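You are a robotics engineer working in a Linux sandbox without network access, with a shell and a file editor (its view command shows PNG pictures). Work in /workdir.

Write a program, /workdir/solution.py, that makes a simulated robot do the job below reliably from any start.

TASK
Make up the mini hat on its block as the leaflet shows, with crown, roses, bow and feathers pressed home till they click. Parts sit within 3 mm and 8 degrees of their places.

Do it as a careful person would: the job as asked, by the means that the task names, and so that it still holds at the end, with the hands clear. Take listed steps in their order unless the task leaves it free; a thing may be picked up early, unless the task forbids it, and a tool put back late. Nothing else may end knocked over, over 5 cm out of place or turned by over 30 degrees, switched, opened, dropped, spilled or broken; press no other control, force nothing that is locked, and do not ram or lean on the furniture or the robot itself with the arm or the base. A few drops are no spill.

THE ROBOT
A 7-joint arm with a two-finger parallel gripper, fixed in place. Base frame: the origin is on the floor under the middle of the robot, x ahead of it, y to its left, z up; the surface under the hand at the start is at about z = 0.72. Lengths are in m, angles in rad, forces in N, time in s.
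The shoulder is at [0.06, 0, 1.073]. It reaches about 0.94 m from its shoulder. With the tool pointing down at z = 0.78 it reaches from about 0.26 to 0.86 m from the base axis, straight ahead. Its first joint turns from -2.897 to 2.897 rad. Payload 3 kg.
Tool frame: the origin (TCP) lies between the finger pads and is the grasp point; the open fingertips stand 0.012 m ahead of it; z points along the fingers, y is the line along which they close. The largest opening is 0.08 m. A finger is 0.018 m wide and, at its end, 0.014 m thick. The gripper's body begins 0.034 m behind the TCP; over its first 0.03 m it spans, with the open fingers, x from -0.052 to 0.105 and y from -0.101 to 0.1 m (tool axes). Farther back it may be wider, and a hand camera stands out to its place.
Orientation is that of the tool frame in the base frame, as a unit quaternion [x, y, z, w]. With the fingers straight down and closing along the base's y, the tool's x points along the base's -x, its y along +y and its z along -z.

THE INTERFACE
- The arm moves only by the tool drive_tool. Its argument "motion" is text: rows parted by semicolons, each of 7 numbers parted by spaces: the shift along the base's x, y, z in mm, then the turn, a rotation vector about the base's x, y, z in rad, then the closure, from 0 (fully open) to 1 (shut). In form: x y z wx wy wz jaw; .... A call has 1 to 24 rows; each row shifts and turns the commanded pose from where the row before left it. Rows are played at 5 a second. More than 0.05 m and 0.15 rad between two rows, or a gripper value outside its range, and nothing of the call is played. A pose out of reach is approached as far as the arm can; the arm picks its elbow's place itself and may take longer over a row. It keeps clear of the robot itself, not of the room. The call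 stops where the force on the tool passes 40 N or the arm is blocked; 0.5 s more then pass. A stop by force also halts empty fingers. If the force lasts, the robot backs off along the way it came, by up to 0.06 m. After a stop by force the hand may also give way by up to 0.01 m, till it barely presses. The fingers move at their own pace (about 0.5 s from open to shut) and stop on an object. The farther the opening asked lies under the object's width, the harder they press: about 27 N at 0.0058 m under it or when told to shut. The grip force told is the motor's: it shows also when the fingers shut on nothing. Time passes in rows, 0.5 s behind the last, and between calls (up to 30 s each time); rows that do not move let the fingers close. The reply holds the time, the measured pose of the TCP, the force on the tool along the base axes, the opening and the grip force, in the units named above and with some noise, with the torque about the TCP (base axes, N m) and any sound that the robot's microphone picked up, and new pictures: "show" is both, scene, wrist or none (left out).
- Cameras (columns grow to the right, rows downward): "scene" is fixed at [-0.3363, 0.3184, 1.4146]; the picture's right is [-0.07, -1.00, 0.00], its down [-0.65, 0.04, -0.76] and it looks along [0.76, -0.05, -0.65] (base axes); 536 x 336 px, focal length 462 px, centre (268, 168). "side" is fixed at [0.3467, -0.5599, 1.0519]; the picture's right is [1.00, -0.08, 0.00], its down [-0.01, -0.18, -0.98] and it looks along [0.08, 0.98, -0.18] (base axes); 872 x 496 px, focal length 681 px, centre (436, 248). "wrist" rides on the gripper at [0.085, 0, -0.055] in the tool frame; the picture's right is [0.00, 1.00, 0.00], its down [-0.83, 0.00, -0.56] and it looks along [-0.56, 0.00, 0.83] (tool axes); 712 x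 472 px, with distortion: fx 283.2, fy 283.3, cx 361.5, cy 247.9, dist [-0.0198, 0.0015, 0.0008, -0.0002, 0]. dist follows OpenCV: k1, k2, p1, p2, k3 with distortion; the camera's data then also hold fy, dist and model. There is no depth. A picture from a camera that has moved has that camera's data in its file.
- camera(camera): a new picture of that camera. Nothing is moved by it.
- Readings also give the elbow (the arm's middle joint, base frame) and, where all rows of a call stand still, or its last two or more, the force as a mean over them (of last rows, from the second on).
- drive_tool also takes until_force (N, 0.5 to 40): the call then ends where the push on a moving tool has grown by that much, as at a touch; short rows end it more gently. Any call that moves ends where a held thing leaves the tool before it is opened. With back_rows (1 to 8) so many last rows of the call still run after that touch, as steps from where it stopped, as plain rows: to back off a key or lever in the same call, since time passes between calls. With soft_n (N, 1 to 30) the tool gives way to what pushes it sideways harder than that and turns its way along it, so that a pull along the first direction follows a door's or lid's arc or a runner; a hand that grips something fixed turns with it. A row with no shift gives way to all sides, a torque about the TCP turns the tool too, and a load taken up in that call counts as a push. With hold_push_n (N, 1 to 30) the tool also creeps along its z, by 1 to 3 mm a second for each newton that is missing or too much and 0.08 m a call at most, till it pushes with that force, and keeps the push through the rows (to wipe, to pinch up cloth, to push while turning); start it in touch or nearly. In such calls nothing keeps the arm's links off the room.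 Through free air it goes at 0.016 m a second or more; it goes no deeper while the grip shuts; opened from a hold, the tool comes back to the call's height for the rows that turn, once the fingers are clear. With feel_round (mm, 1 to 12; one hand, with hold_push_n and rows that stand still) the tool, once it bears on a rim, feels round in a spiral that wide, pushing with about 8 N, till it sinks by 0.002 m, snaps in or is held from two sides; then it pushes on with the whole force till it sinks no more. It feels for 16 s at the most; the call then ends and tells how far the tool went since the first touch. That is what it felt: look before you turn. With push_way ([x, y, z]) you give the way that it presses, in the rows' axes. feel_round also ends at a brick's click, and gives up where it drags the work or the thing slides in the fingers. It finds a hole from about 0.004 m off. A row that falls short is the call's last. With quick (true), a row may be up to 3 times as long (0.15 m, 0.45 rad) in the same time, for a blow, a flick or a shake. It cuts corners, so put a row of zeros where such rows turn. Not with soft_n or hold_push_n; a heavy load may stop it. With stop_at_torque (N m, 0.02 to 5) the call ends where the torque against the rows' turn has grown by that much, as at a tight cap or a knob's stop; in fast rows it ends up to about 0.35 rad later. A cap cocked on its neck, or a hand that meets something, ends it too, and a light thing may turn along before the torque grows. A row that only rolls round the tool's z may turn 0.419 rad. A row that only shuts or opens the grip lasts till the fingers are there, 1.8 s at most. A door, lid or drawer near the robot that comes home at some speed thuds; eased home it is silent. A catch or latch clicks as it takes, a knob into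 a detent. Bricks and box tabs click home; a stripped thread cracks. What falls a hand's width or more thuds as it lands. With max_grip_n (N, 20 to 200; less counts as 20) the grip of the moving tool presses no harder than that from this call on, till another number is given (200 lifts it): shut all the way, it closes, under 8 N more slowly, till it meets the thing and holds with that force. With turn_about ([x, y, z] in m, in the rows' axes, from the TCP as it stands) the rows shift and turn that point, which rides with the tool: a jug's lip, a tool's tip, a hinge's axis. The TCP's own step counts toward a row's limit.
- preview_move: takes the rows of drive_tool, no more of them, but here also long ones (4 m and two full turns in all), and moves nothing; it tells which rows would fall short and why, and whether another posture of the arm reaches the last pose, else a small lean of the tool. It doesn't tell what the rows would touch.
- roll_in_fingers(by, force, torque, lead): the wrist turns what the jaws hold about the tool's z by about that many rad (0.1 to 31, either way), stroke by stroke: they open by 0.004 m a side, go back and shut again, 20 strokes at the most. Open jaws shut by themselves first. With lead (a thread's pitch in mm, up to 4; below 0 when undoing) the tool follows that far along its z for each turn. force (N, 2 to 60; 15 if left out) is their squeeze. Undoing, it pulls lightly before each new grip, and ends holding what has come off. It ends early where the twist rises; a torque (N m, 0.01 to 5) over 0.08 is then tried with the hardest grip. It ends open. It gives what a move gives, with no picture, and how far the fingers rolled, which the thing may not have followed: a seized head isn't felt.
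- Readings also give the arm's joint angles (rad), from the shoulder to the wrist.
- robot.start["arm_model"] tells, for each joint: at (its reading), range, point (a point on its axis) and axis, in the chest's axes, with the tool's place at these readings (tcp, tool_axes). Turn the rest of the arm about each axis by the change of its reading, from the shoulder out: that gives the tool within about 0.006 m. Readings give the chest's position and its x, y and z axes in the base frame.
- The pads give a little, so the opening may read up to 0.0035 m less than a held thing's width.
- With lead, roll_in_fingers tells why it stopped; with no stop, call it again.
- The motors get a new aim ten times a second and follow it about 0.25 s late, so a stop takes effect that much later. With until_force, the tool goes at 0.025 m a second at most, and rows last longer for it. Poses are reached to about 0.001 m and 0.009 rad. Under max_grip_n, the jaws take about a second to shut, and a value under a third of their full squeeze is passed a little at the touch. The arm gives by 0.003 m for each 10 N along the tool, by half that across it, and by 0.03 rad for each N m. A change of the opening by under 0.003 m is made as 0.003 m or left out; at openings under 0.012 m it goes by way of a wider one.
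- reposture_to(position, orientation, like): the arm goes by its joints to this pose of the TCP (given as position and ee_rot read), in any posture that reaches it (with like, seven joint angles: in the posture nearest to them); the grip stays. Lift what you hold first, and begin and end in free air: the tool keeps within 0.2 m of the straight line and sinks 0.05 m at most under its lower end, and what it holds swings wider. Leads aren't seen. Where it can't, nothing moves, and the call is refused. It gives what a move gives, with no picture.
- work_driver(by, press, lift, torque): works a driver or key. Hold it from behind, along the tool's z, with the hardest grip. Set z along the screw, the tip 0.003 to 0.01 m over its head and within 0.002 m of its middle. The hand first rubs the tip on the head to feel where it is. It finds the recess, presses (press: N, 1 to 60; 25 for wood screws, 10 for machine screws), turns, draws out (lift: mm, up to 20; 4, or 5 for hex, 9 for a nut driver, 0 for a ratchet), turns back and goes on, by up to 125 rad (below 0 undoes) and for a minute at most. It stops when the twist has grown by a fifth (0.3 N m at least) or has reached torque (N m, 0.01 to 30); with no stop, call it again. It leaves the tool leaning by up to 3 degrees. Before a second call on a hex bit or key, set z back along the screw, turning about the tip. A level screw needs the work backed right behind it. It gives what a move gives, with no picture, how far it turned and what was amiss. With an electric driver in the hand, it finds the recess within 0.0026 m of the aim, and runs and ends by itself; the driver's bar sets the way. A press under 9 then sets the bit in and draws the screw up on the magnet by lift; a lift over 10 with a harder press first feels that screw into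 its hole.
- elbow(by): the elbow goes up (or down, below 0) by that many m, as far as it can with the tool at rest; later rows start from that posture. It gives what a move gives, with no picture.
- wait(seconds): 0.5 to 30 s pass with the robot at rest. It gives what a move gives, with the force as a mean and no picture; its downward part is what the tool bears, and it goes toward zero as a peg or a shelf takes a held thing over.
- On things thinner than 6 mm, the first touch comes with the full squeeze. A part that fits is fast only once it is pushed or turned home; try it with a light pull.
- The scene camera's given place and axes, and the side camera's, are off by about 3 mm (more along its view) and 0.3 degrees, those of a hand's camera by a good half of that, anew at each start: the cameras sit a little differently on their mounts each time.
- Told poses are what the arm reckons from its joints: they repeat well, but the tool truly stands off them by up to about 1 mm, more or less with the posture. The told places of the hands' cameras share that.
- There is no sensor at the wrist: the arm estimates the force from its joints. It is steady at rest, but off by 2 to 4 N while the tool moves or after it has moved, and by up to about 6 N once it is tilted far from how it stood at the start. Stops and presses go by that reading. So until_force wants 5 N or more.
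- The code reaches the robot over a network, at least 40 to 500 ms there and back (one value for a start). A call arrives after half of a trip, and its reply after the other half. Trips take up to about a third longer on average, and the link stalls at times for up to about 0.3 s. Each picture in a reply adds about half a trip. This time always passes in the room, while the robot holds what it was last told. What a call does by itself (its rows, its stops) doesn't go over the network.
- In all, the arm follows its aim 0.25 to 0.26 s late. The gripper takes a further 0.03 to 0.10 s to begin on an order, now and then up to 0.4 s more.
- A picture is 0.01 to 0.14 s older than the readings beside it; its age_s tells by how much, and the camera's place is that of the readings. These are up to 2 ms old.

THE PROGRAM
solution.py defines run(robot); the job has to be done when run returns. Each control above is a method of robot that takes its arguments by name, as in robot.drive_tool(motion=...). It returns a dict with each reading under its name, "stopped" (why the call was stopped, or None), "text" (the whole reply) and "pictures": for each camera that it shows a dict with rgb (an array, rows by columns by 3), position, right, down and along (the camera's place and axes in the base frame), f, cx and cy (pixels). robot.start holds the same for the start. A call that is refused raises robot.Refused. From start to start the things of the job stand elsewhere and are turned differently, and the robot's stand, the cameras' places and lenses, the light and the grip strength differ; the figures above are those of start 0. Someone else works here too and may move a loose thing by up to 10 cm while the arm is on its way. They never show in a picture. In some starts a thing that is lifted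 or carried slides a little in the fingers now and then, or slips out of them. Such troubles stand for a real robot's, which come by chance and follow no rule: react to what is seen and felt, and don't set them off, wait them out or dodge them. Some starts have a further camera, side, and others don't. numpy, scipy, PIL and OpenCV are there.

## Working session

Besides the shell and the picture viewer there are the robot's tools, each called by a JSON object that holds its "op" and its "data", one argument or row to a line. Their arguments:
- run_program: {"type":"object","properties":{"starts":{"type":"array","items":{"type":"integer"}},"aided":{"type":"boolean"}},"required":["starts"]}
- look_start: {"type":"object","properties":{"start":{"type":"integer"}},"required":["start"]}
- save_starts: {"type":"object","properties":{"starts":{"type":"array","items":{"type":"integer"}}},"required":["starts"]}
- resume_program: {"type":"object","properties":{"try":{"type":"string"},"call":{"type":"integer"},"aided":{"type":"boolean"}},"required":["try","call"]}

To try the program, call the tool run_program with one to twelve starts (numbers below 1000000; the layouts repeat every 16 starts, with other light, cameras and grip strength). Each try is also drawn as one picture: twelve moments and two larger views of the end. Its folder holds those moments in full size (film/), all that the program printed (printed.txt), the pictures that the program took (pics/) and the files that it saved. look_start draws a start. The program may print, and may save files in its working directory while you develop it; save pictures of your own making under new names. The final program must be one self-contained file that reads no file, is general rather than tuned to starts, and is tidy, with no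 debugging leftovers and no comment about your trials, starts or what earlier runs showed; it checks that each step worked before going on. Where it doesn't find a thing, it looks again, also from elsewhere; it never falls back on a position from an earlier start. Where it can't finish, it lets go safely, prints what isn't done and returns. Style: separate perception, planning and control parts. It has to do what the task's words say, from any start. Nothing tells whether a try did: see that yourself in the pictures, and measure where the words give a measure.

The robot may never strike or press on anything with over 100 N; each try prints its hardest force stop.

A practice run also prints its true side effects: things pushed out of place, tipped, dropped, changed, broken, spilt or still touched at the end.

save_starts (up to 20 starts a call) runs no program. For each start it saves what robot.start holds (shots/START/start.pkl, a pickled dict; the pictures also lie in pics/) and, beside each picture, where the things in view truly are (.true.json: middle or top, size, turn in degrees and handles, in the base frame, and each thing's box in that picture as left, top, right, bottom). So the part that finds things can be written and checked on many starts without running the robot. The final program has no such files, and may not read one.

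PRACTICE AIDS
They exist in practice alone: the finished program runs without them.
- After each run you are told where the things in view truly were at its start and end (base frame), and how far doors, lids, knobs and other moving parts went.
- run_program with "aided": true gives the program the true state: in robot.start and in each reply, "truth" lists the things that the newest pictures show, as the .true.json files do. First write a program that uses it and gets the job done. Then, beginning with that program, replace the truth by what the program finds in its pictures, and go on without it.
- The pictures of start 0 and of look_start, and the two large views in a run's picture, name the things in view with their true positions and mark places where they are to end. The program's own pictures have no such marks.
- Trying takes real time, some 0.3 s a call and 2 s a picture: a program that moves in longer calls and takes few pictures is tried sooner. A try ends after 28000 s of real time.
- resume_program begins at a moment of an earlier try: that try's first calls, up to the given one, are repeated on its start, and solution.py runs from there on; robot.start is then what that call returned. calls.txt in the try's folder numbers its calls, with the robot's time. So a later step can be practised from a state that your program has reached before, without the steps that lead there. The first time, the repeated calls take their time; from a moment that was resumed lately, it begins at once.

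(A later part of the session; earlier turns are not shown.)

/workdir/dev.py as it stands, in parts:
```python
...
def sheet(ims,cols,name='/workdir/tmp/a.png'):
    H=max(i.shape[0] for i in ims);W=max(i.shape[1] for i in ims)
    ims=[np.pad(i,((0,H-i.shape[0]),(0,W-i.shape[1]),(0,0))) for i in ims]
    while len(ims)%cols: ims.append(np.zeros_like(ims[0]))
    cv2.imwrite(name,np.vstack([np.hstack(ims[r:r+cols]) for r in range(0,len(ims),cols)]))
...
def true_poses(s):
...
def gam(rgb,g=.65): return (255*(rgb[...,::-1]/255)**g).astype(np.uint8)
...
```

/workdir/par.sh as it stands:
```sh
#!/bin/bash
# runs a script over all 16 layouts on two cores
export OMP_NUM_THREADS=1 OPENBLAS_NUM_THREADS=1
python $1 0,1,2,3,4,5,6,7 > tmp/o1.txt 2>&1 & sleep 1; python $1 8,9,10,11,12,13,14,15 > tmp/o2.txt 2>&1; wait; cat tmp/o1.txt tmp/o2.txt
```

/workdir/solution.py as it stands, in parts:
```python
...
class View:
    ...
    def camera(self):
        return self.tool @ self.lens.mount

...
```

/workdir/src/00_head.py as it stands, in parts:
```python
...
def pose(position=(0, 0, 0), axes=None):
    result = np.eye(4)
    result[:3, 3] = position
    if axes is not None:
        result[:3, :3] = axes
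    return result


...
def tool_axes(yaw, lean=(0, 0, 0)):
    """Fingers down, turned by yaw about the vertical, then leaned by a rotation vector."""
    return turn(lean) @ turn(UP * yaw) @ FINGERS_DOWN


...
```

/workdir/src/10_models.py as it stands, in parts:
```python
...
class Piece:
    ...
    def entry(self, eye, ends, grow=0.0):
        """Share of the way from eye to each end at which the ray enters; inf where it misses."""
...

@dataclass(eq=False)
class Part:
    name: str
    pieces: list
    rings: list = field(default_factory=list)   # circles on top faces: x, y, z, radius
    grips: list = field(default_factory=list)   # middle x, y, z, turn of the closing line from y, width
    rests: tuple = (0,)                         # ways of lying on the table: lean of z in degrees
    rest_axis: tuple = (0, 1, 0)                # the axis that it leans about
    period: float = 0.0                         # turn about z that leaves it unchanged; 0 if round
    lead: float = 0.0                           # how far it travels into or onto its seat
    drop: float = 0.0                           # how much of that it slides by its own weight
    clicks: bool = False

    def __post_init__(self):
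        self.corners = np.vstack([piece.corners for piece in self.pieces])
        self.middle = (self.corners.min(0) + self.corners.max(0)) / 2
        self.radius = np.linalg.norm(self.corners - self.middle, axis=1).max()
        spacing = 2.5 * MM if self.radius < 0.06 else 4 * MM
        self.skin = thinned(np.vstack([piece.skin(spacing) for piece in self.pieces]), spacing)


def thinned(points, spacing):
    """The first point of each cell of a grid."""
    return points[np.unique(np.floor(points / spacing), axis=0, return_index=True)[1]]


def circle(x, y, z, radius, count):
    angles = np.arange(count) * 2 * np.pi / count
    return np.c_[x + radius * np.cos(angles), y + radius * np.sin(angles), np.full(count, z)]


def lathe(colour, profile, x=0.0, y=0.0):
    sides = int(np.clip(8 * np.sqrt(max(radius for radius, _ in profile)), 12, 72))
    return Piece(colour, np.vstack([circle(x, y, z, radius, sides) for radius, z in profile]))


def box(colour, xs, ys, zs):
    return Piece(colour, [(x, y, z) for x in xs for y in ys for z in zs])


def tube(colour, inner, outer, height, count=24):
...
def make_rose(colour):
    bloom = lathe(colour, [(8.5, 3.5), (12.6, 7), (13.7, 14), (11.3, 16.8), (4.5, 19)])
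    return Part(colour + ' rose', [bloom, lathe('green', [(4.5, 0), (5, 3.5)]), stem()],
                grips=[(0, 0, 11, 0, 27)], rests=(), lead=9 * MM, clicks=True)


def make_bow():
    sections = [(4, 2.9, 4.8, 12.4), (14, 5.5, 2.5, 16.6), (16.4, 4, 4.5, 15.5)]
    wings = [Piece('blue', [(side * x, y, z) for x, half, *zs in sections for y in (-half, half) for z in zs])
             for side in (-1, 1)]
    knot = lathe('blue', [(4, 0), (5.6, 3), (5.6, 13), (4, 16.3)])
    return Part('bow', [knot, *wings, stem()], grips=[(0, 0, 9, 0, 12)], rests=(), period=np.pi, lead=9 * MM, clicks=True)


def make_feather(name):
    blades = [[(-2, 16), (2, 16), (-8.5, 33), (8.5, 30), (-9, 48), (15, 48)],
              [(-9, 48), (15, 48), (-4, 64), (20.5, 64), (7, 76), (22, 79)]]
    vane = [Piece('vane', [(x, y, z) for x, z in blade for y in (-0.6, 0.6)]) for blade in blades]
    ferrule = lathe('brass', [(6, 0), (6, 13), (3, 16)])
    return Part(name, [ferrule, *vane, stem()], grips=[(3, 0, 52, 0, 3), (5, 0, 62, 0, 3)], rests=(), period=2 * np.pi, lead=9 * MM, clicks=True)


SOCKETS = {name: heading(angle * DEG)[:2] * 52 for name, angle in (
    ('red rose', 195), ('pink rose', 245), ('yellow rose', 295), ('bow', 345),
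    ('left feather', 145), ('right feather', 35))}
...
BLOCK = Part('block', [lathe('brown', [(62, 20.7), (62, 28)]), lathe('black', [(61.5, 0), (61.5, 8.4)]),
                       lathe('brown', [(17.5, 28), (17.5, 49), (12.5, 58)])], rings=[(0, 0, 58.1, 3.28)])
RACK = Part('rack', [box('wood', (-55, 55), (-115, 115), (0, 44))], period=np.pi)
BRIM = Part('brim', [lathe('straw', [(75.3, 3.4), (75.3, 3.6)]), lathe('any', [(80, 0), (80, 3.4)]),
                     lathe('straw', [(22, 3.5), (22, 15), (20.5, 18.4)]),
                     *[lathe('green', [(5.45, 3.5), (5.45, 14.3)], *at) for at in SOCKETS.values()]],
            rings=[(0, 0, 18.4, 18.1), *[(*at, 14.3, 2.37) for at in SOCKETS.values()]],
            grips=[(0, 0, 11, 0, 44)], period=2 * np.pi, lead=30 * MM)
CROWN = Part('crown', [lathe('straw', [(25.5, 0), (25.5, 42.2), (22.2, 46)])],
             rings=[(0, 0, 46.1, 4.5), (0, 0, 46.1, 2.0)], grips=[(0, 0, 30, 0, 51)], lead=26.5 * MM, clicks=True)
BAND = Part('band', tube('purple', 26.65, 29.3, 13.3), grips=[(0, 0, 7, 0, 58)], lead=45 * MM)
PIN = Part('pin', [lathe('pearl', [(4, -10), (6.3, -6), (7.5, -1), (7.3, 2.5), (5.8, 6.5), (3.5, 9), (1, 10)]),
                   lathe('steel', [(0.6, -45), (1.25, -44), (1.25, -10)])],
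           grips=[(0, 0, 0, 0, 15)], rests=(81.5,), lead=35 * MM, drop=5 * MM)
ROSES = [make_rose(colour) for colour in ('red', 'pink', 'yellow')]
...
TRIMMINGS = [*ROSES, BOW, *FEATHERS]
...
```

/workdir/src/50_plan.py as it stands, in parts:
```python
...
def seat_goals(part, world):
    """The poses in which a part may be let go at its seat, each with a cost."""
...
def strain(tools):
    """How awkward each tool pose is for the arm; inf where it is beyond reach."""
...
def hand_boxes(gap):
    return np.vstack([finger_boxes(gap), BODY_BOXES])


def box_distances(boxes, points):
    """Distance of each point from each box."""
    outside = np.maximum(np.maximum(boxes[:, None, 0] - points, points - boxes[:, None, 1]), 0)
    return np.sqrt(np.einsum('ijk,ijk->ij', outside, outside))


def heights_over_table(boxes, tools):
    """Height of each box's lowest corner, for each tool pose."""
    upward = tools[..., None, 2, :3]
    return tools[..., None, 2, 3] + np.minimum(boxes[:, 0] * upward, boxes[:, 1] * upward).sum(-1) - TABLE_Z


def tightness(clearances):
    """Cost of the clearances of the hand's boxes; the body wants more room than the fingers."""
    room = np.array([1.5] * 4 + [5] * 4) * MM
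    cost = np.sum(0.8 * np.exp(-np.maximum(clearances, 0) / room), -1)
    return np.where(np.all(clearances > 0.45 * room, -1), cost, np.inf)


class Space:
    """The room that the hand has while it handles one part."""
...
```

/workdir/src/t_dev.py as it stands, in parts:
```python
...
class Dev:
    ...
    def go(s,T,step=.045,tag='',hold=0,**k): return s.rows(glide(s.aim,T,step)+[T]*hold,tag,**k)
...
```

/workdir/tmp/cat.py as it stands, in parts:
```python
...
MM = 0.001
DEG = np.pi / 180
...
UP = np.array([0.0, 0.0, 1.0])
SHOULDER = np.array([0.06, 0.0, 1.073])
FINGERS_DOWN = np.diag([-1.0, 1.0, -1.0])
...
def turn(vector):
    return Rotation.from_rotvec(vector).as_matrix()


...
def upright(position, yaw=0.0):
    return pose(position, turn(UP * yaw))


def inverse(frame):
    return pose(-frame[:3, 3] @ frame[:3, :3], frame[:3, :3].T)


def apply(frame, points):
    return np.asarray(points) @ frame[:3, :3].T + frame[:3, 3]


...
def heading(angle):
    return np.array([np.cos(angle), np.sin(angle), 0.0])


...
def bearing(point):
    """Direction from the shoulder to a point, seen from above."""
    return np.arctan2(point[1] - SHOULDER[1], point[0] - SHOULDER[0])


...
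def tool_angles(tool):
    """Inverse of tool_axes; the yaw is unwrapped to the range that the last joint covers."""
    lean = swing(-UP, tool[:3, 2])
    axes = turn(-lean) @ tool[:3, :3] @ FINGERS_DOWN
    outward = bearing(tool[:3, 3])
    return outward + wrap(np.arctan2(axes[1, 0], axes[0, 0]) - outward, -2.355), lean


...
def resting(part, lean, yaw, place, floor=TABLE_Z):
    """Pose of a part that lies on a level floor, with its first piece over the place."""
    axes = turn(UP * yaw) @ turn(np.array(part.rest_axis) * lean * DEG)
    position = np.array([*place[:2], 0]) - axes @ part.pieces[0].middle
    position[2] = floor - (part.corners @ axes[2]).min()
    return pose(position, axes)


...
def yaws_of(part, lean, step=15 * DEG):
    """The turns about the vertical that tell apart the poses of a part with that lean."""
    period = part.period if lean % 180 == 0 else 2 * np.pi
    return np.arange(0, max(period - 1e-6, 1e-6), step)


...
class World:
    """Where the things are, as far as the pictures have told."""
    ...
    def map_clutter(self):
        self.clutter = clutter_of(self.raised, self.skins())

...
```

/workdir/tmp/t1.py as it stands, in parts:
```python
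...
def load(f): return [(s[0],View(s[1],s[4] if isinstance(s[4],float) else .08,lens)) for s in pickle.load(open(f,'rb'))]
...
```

```bash
cd /workdir && python - <<'E'
s=open('src/10_models.py').read()
s=s.replace('''@dataclass(eq=False)
class Part:''','''@dataclass
class Handle:
    """A place where the fingers can close on a part."""
    middle: tuple
    width: float
    step: int = 15      # degrees between the closing lines that it offers; 180 on flat faces
    skew: int = 0       # degrees by which the closing line is off square to the part's z
    cost: float = 0.0

    def __post_init__(self):
        self.middle, self.width = np.array(self.middle) * MM, self.width * MM


@dataclass(eq=False)
class Part:''')
s=s.replace("    grips: list = field(default_factory=list)   # middle x, y, z, turn of the closing line from y, width\n","    handles: list = field(default_factory=list)\n")
s=s.replace("grips=[(0, 0, 11, 0, 27)]","handles=[Handle((0, 0, 11), 27)]")
s=s.replace("grips=[(0, 0, 9, 0, 12)]","handles=[Handle((0, 0, 9), 12, 180)]")
s=s.replace("grips=[(3, 0, 52, 0, 3), (5, 0, 62, 0, 3)]","handles=[Handle((3, 0, 52), 3, 180), Handle((5, 0, 62), 3, 180, cost=0.4)]")
s=s.replace("grips=[(0, 0, 11, 0, 44)]","handles=[Handle((0, 0, 11), 44), *[Handle((*at, 10), 11, cost=1.5) for at in SOCKETS.values()]]")
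s=s.replace("grips=[(0, 0, 30, 0, 51)]","handles=[Handle((0, 0, 30), 51)]")
s=s.replace("grips=[(0, 0, 7, 0, 58)]","handles=[Handle((0, 0, 7), 58.5)]")
s=s.replace("grips=[(0, 0, 0, 0, 15)]","handles=[Handle((0, 0, 0), 15 + abs(skew) / 15, skew=skew, cost=abs(skew) / 30) for skew in (0, 20, -20, 40, -40)]")
open('src/10_models.py','w').write(s)
s=open('src/50_plan.py').read()
a=s.index('@dataclass\nclass Transfer')
s=s[:a]+'''@dataclass
class Transfer:
    """A way to take a part up and to bring it to a goal."""
    handle: Handle
    grip: np.ndarray    # the tool in the part's frame
    goal: np.ndarray
    cost: float


def open_gap(handle):
    return min(handle.width + 14 * MM, 0.08)


def release_gap(handle):
    return max(handle.width + 6 * MM, 14 * MM)


def grips_of(handle):
    """Tool poses in the part's frame that close on a handle, and their costs."""
    pitches = [0] + [sign * pitch for pitch in (12, 25, 37, 45, 57, 70, 82, 90) for sign in (1, -1)]
    spin, pitch, aside, deep = (values.ravel() for values in np.meshgrid(
        np.arange(0, 360, handle.step), pitches, (0, -4.5, 4.5), (0, 2, 4, 6, 8)))
    grips = np.tile(np.eye(4), (len(spin), 1, 1))
    grips[:, :3, :3] = (turn(np.outer(spin, UP * DEG)) @ FINGERS_DOWN @ turn(np.outer(-pitch, (0, DEG, 0)))
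                        @ turn(UP * handle.skew * DEG))
    grips[:, :3, 3] = handle.middle - np.einsum('ijk,ik->ij', grips[:, :3, :3], np.c_[aside, 0 * aside, deep] * MM)
    return grips, handle.cost + 0.05 * deep + 0.08 * np.abs(aside)


def open_cost(tools, gap):
    """Cost of tool poses over the bare table."""
    return strain(tools) + tightness(heights_over_table(hand_boxes(gap), tools))


def best_goal(space, handle, grip, goals):
    """The cheapest of the goals for a part held with that grip, with its cost."""
    gap, best = release_gap(handle), (None, np.inf)
    tools = np.array([goal @ grip for goal, _ in goals])
    costs = np.array([cost for _, cost in goals]) + open_cost(tools, gap)
    for index in np.argsort(costs):
        if costs[index] < best[1]:
            best = min(best, (goals[index][0], costs[index] + space.cost(tools[index], gap)), key=lambda entry: entry[1])
    return best


def best_transfer(part, start, goals, space, seating):
    """The cheapest way to bring a part from start to one of the goals; None if there is none."""
    best = Transfer(None, None, None, np.inf)
    for handle in part.handles:
        grips, costs = grips_of(handle)
        costs = costs + open_cost(start @ grips, open_gap(handle))
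        # To seat a part, the camera has to see the end that goes in first.
        usable = np.isfinite(costs) & ((grips[:, 2, 0] < 0.5) & (handle.skew == 0) | (not seating))
        grips, costs = grips[usable], costs[usable]
        bounds = costs + np.min([cost + open_cost(goal @ grips, release_gap(handle)) for goal, cost in goals], axis=0)
        for index in np.argsort(bounds):
            grip, bound = grips[index], bounds[index] + 0.1
            if bound >= best.cost:
                break
            extra = tightness(box_distances(hand_boxes(open_gap(handle)), apply(inverse(grip), part.skin)).min(1))
            if bound + extra < best.cost:
                extra += space.cost(start @ grip, open_gap(handle))
            if bound + extra < best.cost:
                goal, cost = best_goal(space, handle, grip, goals)
                best = min(best, Transfer(handle, grip, goal, costs[index] + extra + cost), key=lambda way: way.cost)
    return best if np.isfinite(best.cost) else None


def staging_goals(part, spot, space, seats):
    """Poses at a spot of the table from which the part can be brought straight to its seat, with that cost."""
    goals = []
    for lean in part.rests:
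        yaws = yaws_of(part, lean, 30 * DEG)
        for yaw in yaws:
            start = resting(part, lean, yaw, spot)
            onward = best_transfer(part, start, seats, space, True)
            spins = np.arange(0, 360, 15 if len(yaws) == 1 else 360) * DEG
            goals += [(start @ upright((0, 0, 0), spin), onward.cost) for spin in spins if onward]
    return goals
'''
open('src/50_plan.py','w').write(s)
E
cat > tmp/p3.py <<'E'
import sys; sys.path.insert(0,'.')
from dev import *
P={p.name:p for p in [BLOCK,RACK,BRIM,CROWN,BAND,PIN,*TRIMMINGS]}
def desc(T): y,l=tool_angles(T); return 'r%.2f y%d t%d'%(np.linalg.norm((T[:3,3]-SHOULDER)[:2]),(y-bearing(T[:3,3]))/DEG,np.linalg.norm(l)/DEG)
for s in map(int,sys.argv[1].split(',')):
    TP=true_poses(s); w=World(); w.raised=np.load(f'tmp/r{s}.npy'); w.poses={P[n]:T for n,T in TP.items()}; w.map_clutter()
    w.on_table=[p for k in (BLOCK,BRIM,CROWN,BAND,PIN,RACK) for p in apply(w.poses[k],k.corners)]
    line='%2d'%s; t0=time.time(); extra=''
    for part in (BRIM,CROWN,BAND,*TRIMMINGS,PIN):
        sp=Space(w,PIN); st=w.poses[PIN]; pl=best_transfer(PIN,st,[(st,0)],sp,False); line+=' %4.1f'%pl.cost+('s' if pl.handle.skew else ' ') if pl else '  --  '
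        sp=Space(w,part); seats=seat_goals(part,w); st=w.poses[part]
        pl=best_transfer(part,st,seats,sp,True)
        if pl is None: extra+=' NO '+part.name
        elif pl.cost>2.3: extra+=' [%s c%.1f %s > %s %s]'%(part.name,pl.cost,desc(st@pl.grip),desc(pl.goal@pl.grip),pl.handle.middle*1000 if part is not PIN else '')
        w.poses[part]=pl.goal if pl else seats[0][0]
    print(line,extra,'%.0fs'%(time.time()-t0),flush=True)
E
./par.sh tmp/p3.py
```

```text
 0  1.5   1.5   1.5   1.5   1.5   1.5   1.5   1.5   1.5   1.5   [pin c6.5 r0.61 y190 t37 > r0.38 y-61 t45 ] 3s
 1  1.3   1.3   1.2   1.2   1.2   1.2   1.2   1.2   1.2   1.2   NO pin 4s
 2  1.0   1.0   1.0   1.0   1.0   1.0   1.0   1.0   1.0   1.0   NO pin 4s
 3  1.9   1.9   --    --    --    --    --    --    --    --    NO pin 6s
 4  3.5s  3.5s  3.5s  3.5s  2.9s  2.9s  2.9s  1.5   1.5   1.5   NO pin 5s
 5  1.0   1.2   1.3   1.5   1.5   1.5   1.5   2.3s  2.3s  --    NO pin 4s
 6  --    --    --    --    --    --    --    --    --    --    NO pin 6s
 7  2.3s  --    --    --    --    --    --    --    --    --    NO band NO pin 7s
 8  2.7s  2.7s  2.7s  2.7s  2.2s  2.2s  1.4   1.4   1.4   1.4   NO pin 6s
 9  --    --    --    --    --    --    --    --    --    --    NO pin 3s
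10  --    --    --    --    --    --    --    --    --    --    NO pin 6s
11  --    --    --    --    --    --    --    --    3.4s  3.2s  NO pin 7s
12  --    --    --    --    --    --    --    --    --    --    NO brim NO pin 5s
13  --    --    --    --    --    --    --    --    --    --    NO pin 4s
14  --    --    --    --    --    --    --    --    --    4.5s  NO pin 5s
15  --    --    --    --    --    --    --    --    --    --    NO pin 6s
```

```bash
cd /workdir && python - <<'E'
s=open('src/10_models.py').read()
s=s.replace("    skew: int = 0       # degrees by which the closing line is off square to the part's z\n","    skew: int = 0       # for a part that lies on its side: degrees by which the closing line is off square to it\n")
s=s.replace("for skew in (0, 20, -20, 40, -40)]","for skew in (0, 20, -20, 40, -40, 60, -60)]")
open('src/10_models.py','w').write(s)
s=open('src/50_plan.py').read()
s=s.replace("""    grips[:, :3, :3] = (turn(np.outer(spin, UP * DEG)) @ FINGERS_DOWN @ turn(np.outer(-pitch, (0, DEG, 0)))
                        @ turn(UP * handle.skew * DEG))
""","""    square = FINGERS_DOWN @ turn((0, -82 * DEG * (handle.skew != 0), 0)) @ turn(UP * handle.skew * DEG)
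    grips[:, :3, :3] = turn(np.outer(spin, UP * DEG)) @ square @ turn(np.outer(-pitch, (0, DEG, 0)))
""")
s=s.replace("""    pitches = [0] + [sign * pitch for pitch in (12, 25, 37, 45, 57, 70, 82, 90) for sign in (1, -1)]
    spin, pitch, aside, deep = (values.ravel() for values in np.meshgrid(
        np.arange(0, 360, handle.step), pitches, (0, -4.5, 4.5), (0, 2, 4, 6, 8)))
""","""    pitches = [0] + [sign * pitch for pitch in (12, 25, 37, 45, 57, 70, 82, 90, 135, 155, 168, 180) for sign in (1, -1)]
    spin, pitch, aside, deep = (values.ravel() for values in np.meshgrid(
        np.arange(0, 360, handle.step), pitches, (0, -4.5, 4.5), (0, 2, 4, 6, 8)))
""")
open('src/50_plan.py','w').write(s)
E
./par.sh tmp/p3.py
cat > tmp/p4.py <<'E'
import sys; sys.path.insert(0,'.')
from dev import *
P={p.name:p for p in [BLOCK,RACK,BRIM,CROWN,BAND,PIN,*TRIMMINGS]}
ims=[]
for s,part in [(3,PIN),(6,PIN),(7,PIN),(9,PIN),(10,PIN),(11,PIN),(12,PIN),(13,PIN),(14,PIN),(15,PIN),(12,BRIM),(7,BAND)]:
    TP=true_poses(s); w=World(); w.raised=np.load(f'tmp/r{s}.npy'); w.poses={P[n]:T for n,T in TP.items()}; w.map_clutter()
    c=w.poses[part][:3,3]; cl=w.clutter
    im=np.zeros((400,400,3),np.uint8); b=bearing(c); R=np.array([heading(b-np.pi/2)[:2],-heading(b)[:2]])
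    px=lambda p:((p[...,:2]-c[:2])@R.T*1000+(200,200)).astype(int)
    for p,q in zip(cl,px(cl)): cv2.circle(im,tuple(map(int,q)),2,tuple(map(int,cv2.applyColorMap(np.uint8([[np.clip((p[2]-.72)/.27*255,0,255)]]),cv2.COLORMAP_JET)[0,0])),-1)
    for n,T in TP.items():
        for pc in P[n].pieces: cv2.polylines(im,[cv2.convexHull(px(apply(T,pc.corners)).astype(np.int32))],True,(255,255,255))
    cv2.circle(im,(200,200),104,(90,90,90)); cv2.putText(im,'%d r%.3f'%(s,np.linalg.norm((c-SHOULDER)[:2])),(3,390),0,.6,(0,0,255),2); im[0]=im[:,0]=128; ims.append(im)
sheet(ims,4)
E
python tmp/p4.py
```

```text
 0  1.5   1.5   1.5   1.5   1.5   1.5   1.5   1.5   1.5   1.5   [pin c6.5 r0.61 y190 t37 > r0.38 y-61 t45 ] 4s
 1  1.3   1.3   1.2   1.2   1.2   1.2   1.2   1.2   1.2   1.2   NO pin 4s
 2  1.0   1.0   1.0   1.0   1.0   1.0   1.0   1.0   1.0   1.0   NO pin 4s
 3  1.9   1.9   --    --    --    --    --    --    --    --    NO pin 8s
 4  3.5s  3.5s  3.5s  3.5s  3.5s  3.5s  3.5s  1.5   1.5   1.5   NO pin 5s
 5  1.0   1.2   1.3   1.5   1.5   1.5   1.5   2.7s  2.7s  5.0s  NO pin 4s
 6  4.0s  4.0s  4.0s  4.0s  4.0s  4.0s  4.0s  4.0s  3.9s  3.9s  NO pin 8s
 7  2.3s  3.7s  4.1s  4.1s  4.6s  5.2s  6.4s  6.4s  6.4s  6.4s  NO band NO pin 9s
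 8  3.1s  3.1s  3.1s  3.1s  2.2s  2.2s  1.4   1.4   1.4   1.4   NO pin 6s
 9  --    --    --    --    --    --    --    --    --    --    NO pin 3s
10  --    --    7.1s  7.1s  7.1s  7.1s  7.1s  7.1s  7.0s  7.0s  NO pin 7s
11  --    --    --    --    --    --    --    --    3.8s  3.6s  NO pin 8s
12  3.6s  3.6s  3.6s  3.6s  3.6s  3.6s  3.6s  3.6s  3.6s  3.6s  NO brim NO pin 7s
13  --    --    --    --    --    --    --    --    --    --    NO pin 5s
14  --    --    --    --    --    --    --    --    --    4.5s  NO pin 5s
15  4.8s  4.8s  4.8s  4.8s  4.8s  4.8s  4.8s  4.8s  5.1s  5.1s  NO pin 8s
```

View /workdir/tmp/a.png

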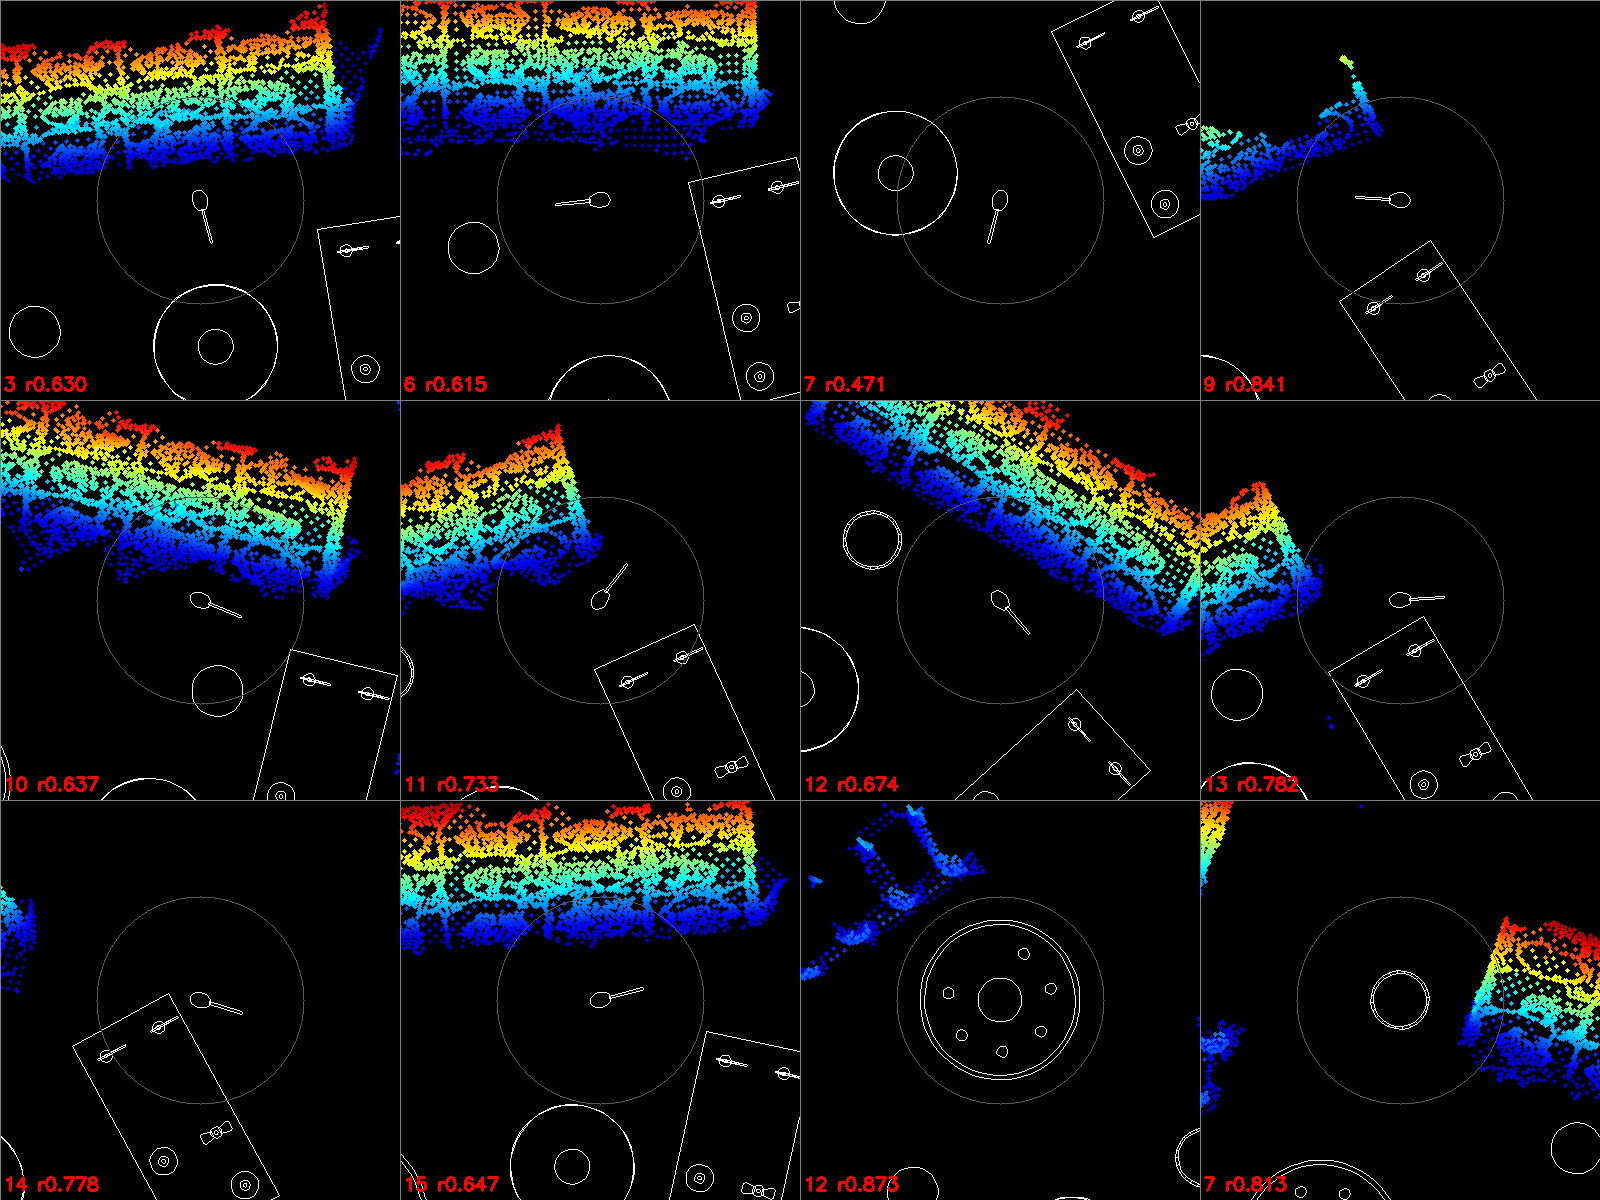

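```bash
cd /workdir && cat > src/t_hand.py <<'E'
def run(robot):
    d=Dev(robot); S=[]
    c=robot.start['pictures']['side']['position']
    p=np.array([.38,-.22,.99]); a=np.arctan2(*(p-c)[1::-1])-np.pi/2
    d.go(pose([.42,-.1,1.03],tool_axes(a)))
    for yaw,z,gap in ((a,.99,.08),(a+np.pi/2,.99,.08),(a+np.pi/2,.99,.02),(a-np.pi/2+.3,.99,.02),(a+np.pi/4,1.12,.02)):
        d.jaw=1-gap/.08; d.go(pose([*p[:2],z],tool_axes(yaw)),hold=3)
        S.append((robot.camera(camera='side')['pictures']['side'],d.tool,gap))
    pickle.dump(S,open('hand.pkl','wb'))
E
cat src/00_head.py src/t_dev.py src/t_hand.py > solution.py
```

```text
(no output)
```

{"op": "run_program", "data": {
  "starts": [0],
  "aided": true
}}

```text
start 0: the program ran to its end; ended at 21 s after 12 calls; force stops 0; side effects: none; picture: runs/018_start0/film.png
truly, at the start (base frame, m): hat block middle [0.374, 0.213, 0.749], turned -43.0 degrees; straw hat brim middle [0.195, 0.391, 0.729], turned -80.0 degrees; hat band middle [0.275, 0.565, 0.726], turned 63.0 degrees; pearl hatpin middle [0.4, 0.526, 0.725], turned -23.0 degrees; straw hat crown middle [0.53, 0.323, 0.743], turned -170.0 degrees; hat feather middle [0.645, 0.273, 0.799], turned -43.0 degrees; hat rose middle [0.562, 0.104, 0.769], turned -43.0 degrees; hat rose middle [0.559, 0.189, 0.769], turned -43.0 degrees; hat rose middle [0.518, 0.145, 0.769], turned -43.0 degrees; hat bow middle [0.603, 0.149, 0.768], turned -43.0 degrees; hat feather middle [0.689, 0.232, 0.799], turned -43.0 degrees; trimmings block middle [0.601, 0.191, 0.742], turned -43.0 degrees
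truly, at the end (base frame, m): hat block middle [0.374, 0.213, 0.749], turned -43.0 degrees; straw hat brim middle [0.195, 0.391, 0.729], turned -80.0 degrees; hat band middle [0.275, 0.565, 0.726], turned 63.0 degrees; pearl hatpin middle [0.4, 0.526, 0.725], turned -23.0 degrees; straw hat crown middle [0.53, 0.323, 0.743], turned -170.0 degrees; hat feather middle [0.645, 0.273, 0.799], turned -43.0 degrees; hat rose middle [0.562, 0.104, 0.769], turned -43.0 degrees; hat rose middle [0.559, 0.189, 0.769], turned -43.0 degrees; hat rose middle [0.518, 0.145, 0.769], turned -43.0 degrees; hat bow middle [0.603, 0.149, 0.768], turned -43.0 degrees; hat feather middle [0.689, 0.232, 0.799], turned -43.0 degrees
```

```bash
cd /workdir && cat > tmp/h1.py <<'E'
import sys; sys.path.insert(0,'.')
from dev import *
S=pickle.load(open(sorted(glob.glob('runs/*_start0/hand.pkl'))[-1],'rb')); ims=[]
for p,T,gap in [S[0],S[2],S[3],S[4]]:
    R=np.array([p['right'],p['down'],p['along']]); im=gam(p['rgb'],.7).copy()
    def pr(X): l=(X-p['position'])@R.T; return l[:,:2]/l[:,2:]*p['f']+(p['cx'],p['cy'])
    for lo,hi in hand_boxes(gap):
        C=np.array(np.meshgrid(*zip(lo,hi),indexing='ij')).reshape(3,-1).T; u=pr(apply(T,C)).round().astype(int)
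        for i in range(8):
            for k in (1,2,4):
                if not i&k: cv2.line(im,tuple(map(int,u[i])),tuple(map(int,u[i|k])),(0,200,0),1)
    ims.append(im[:,100:800])
sheet(ims,2)
E
python tmp/h1.py
```

```text
(no output)
```

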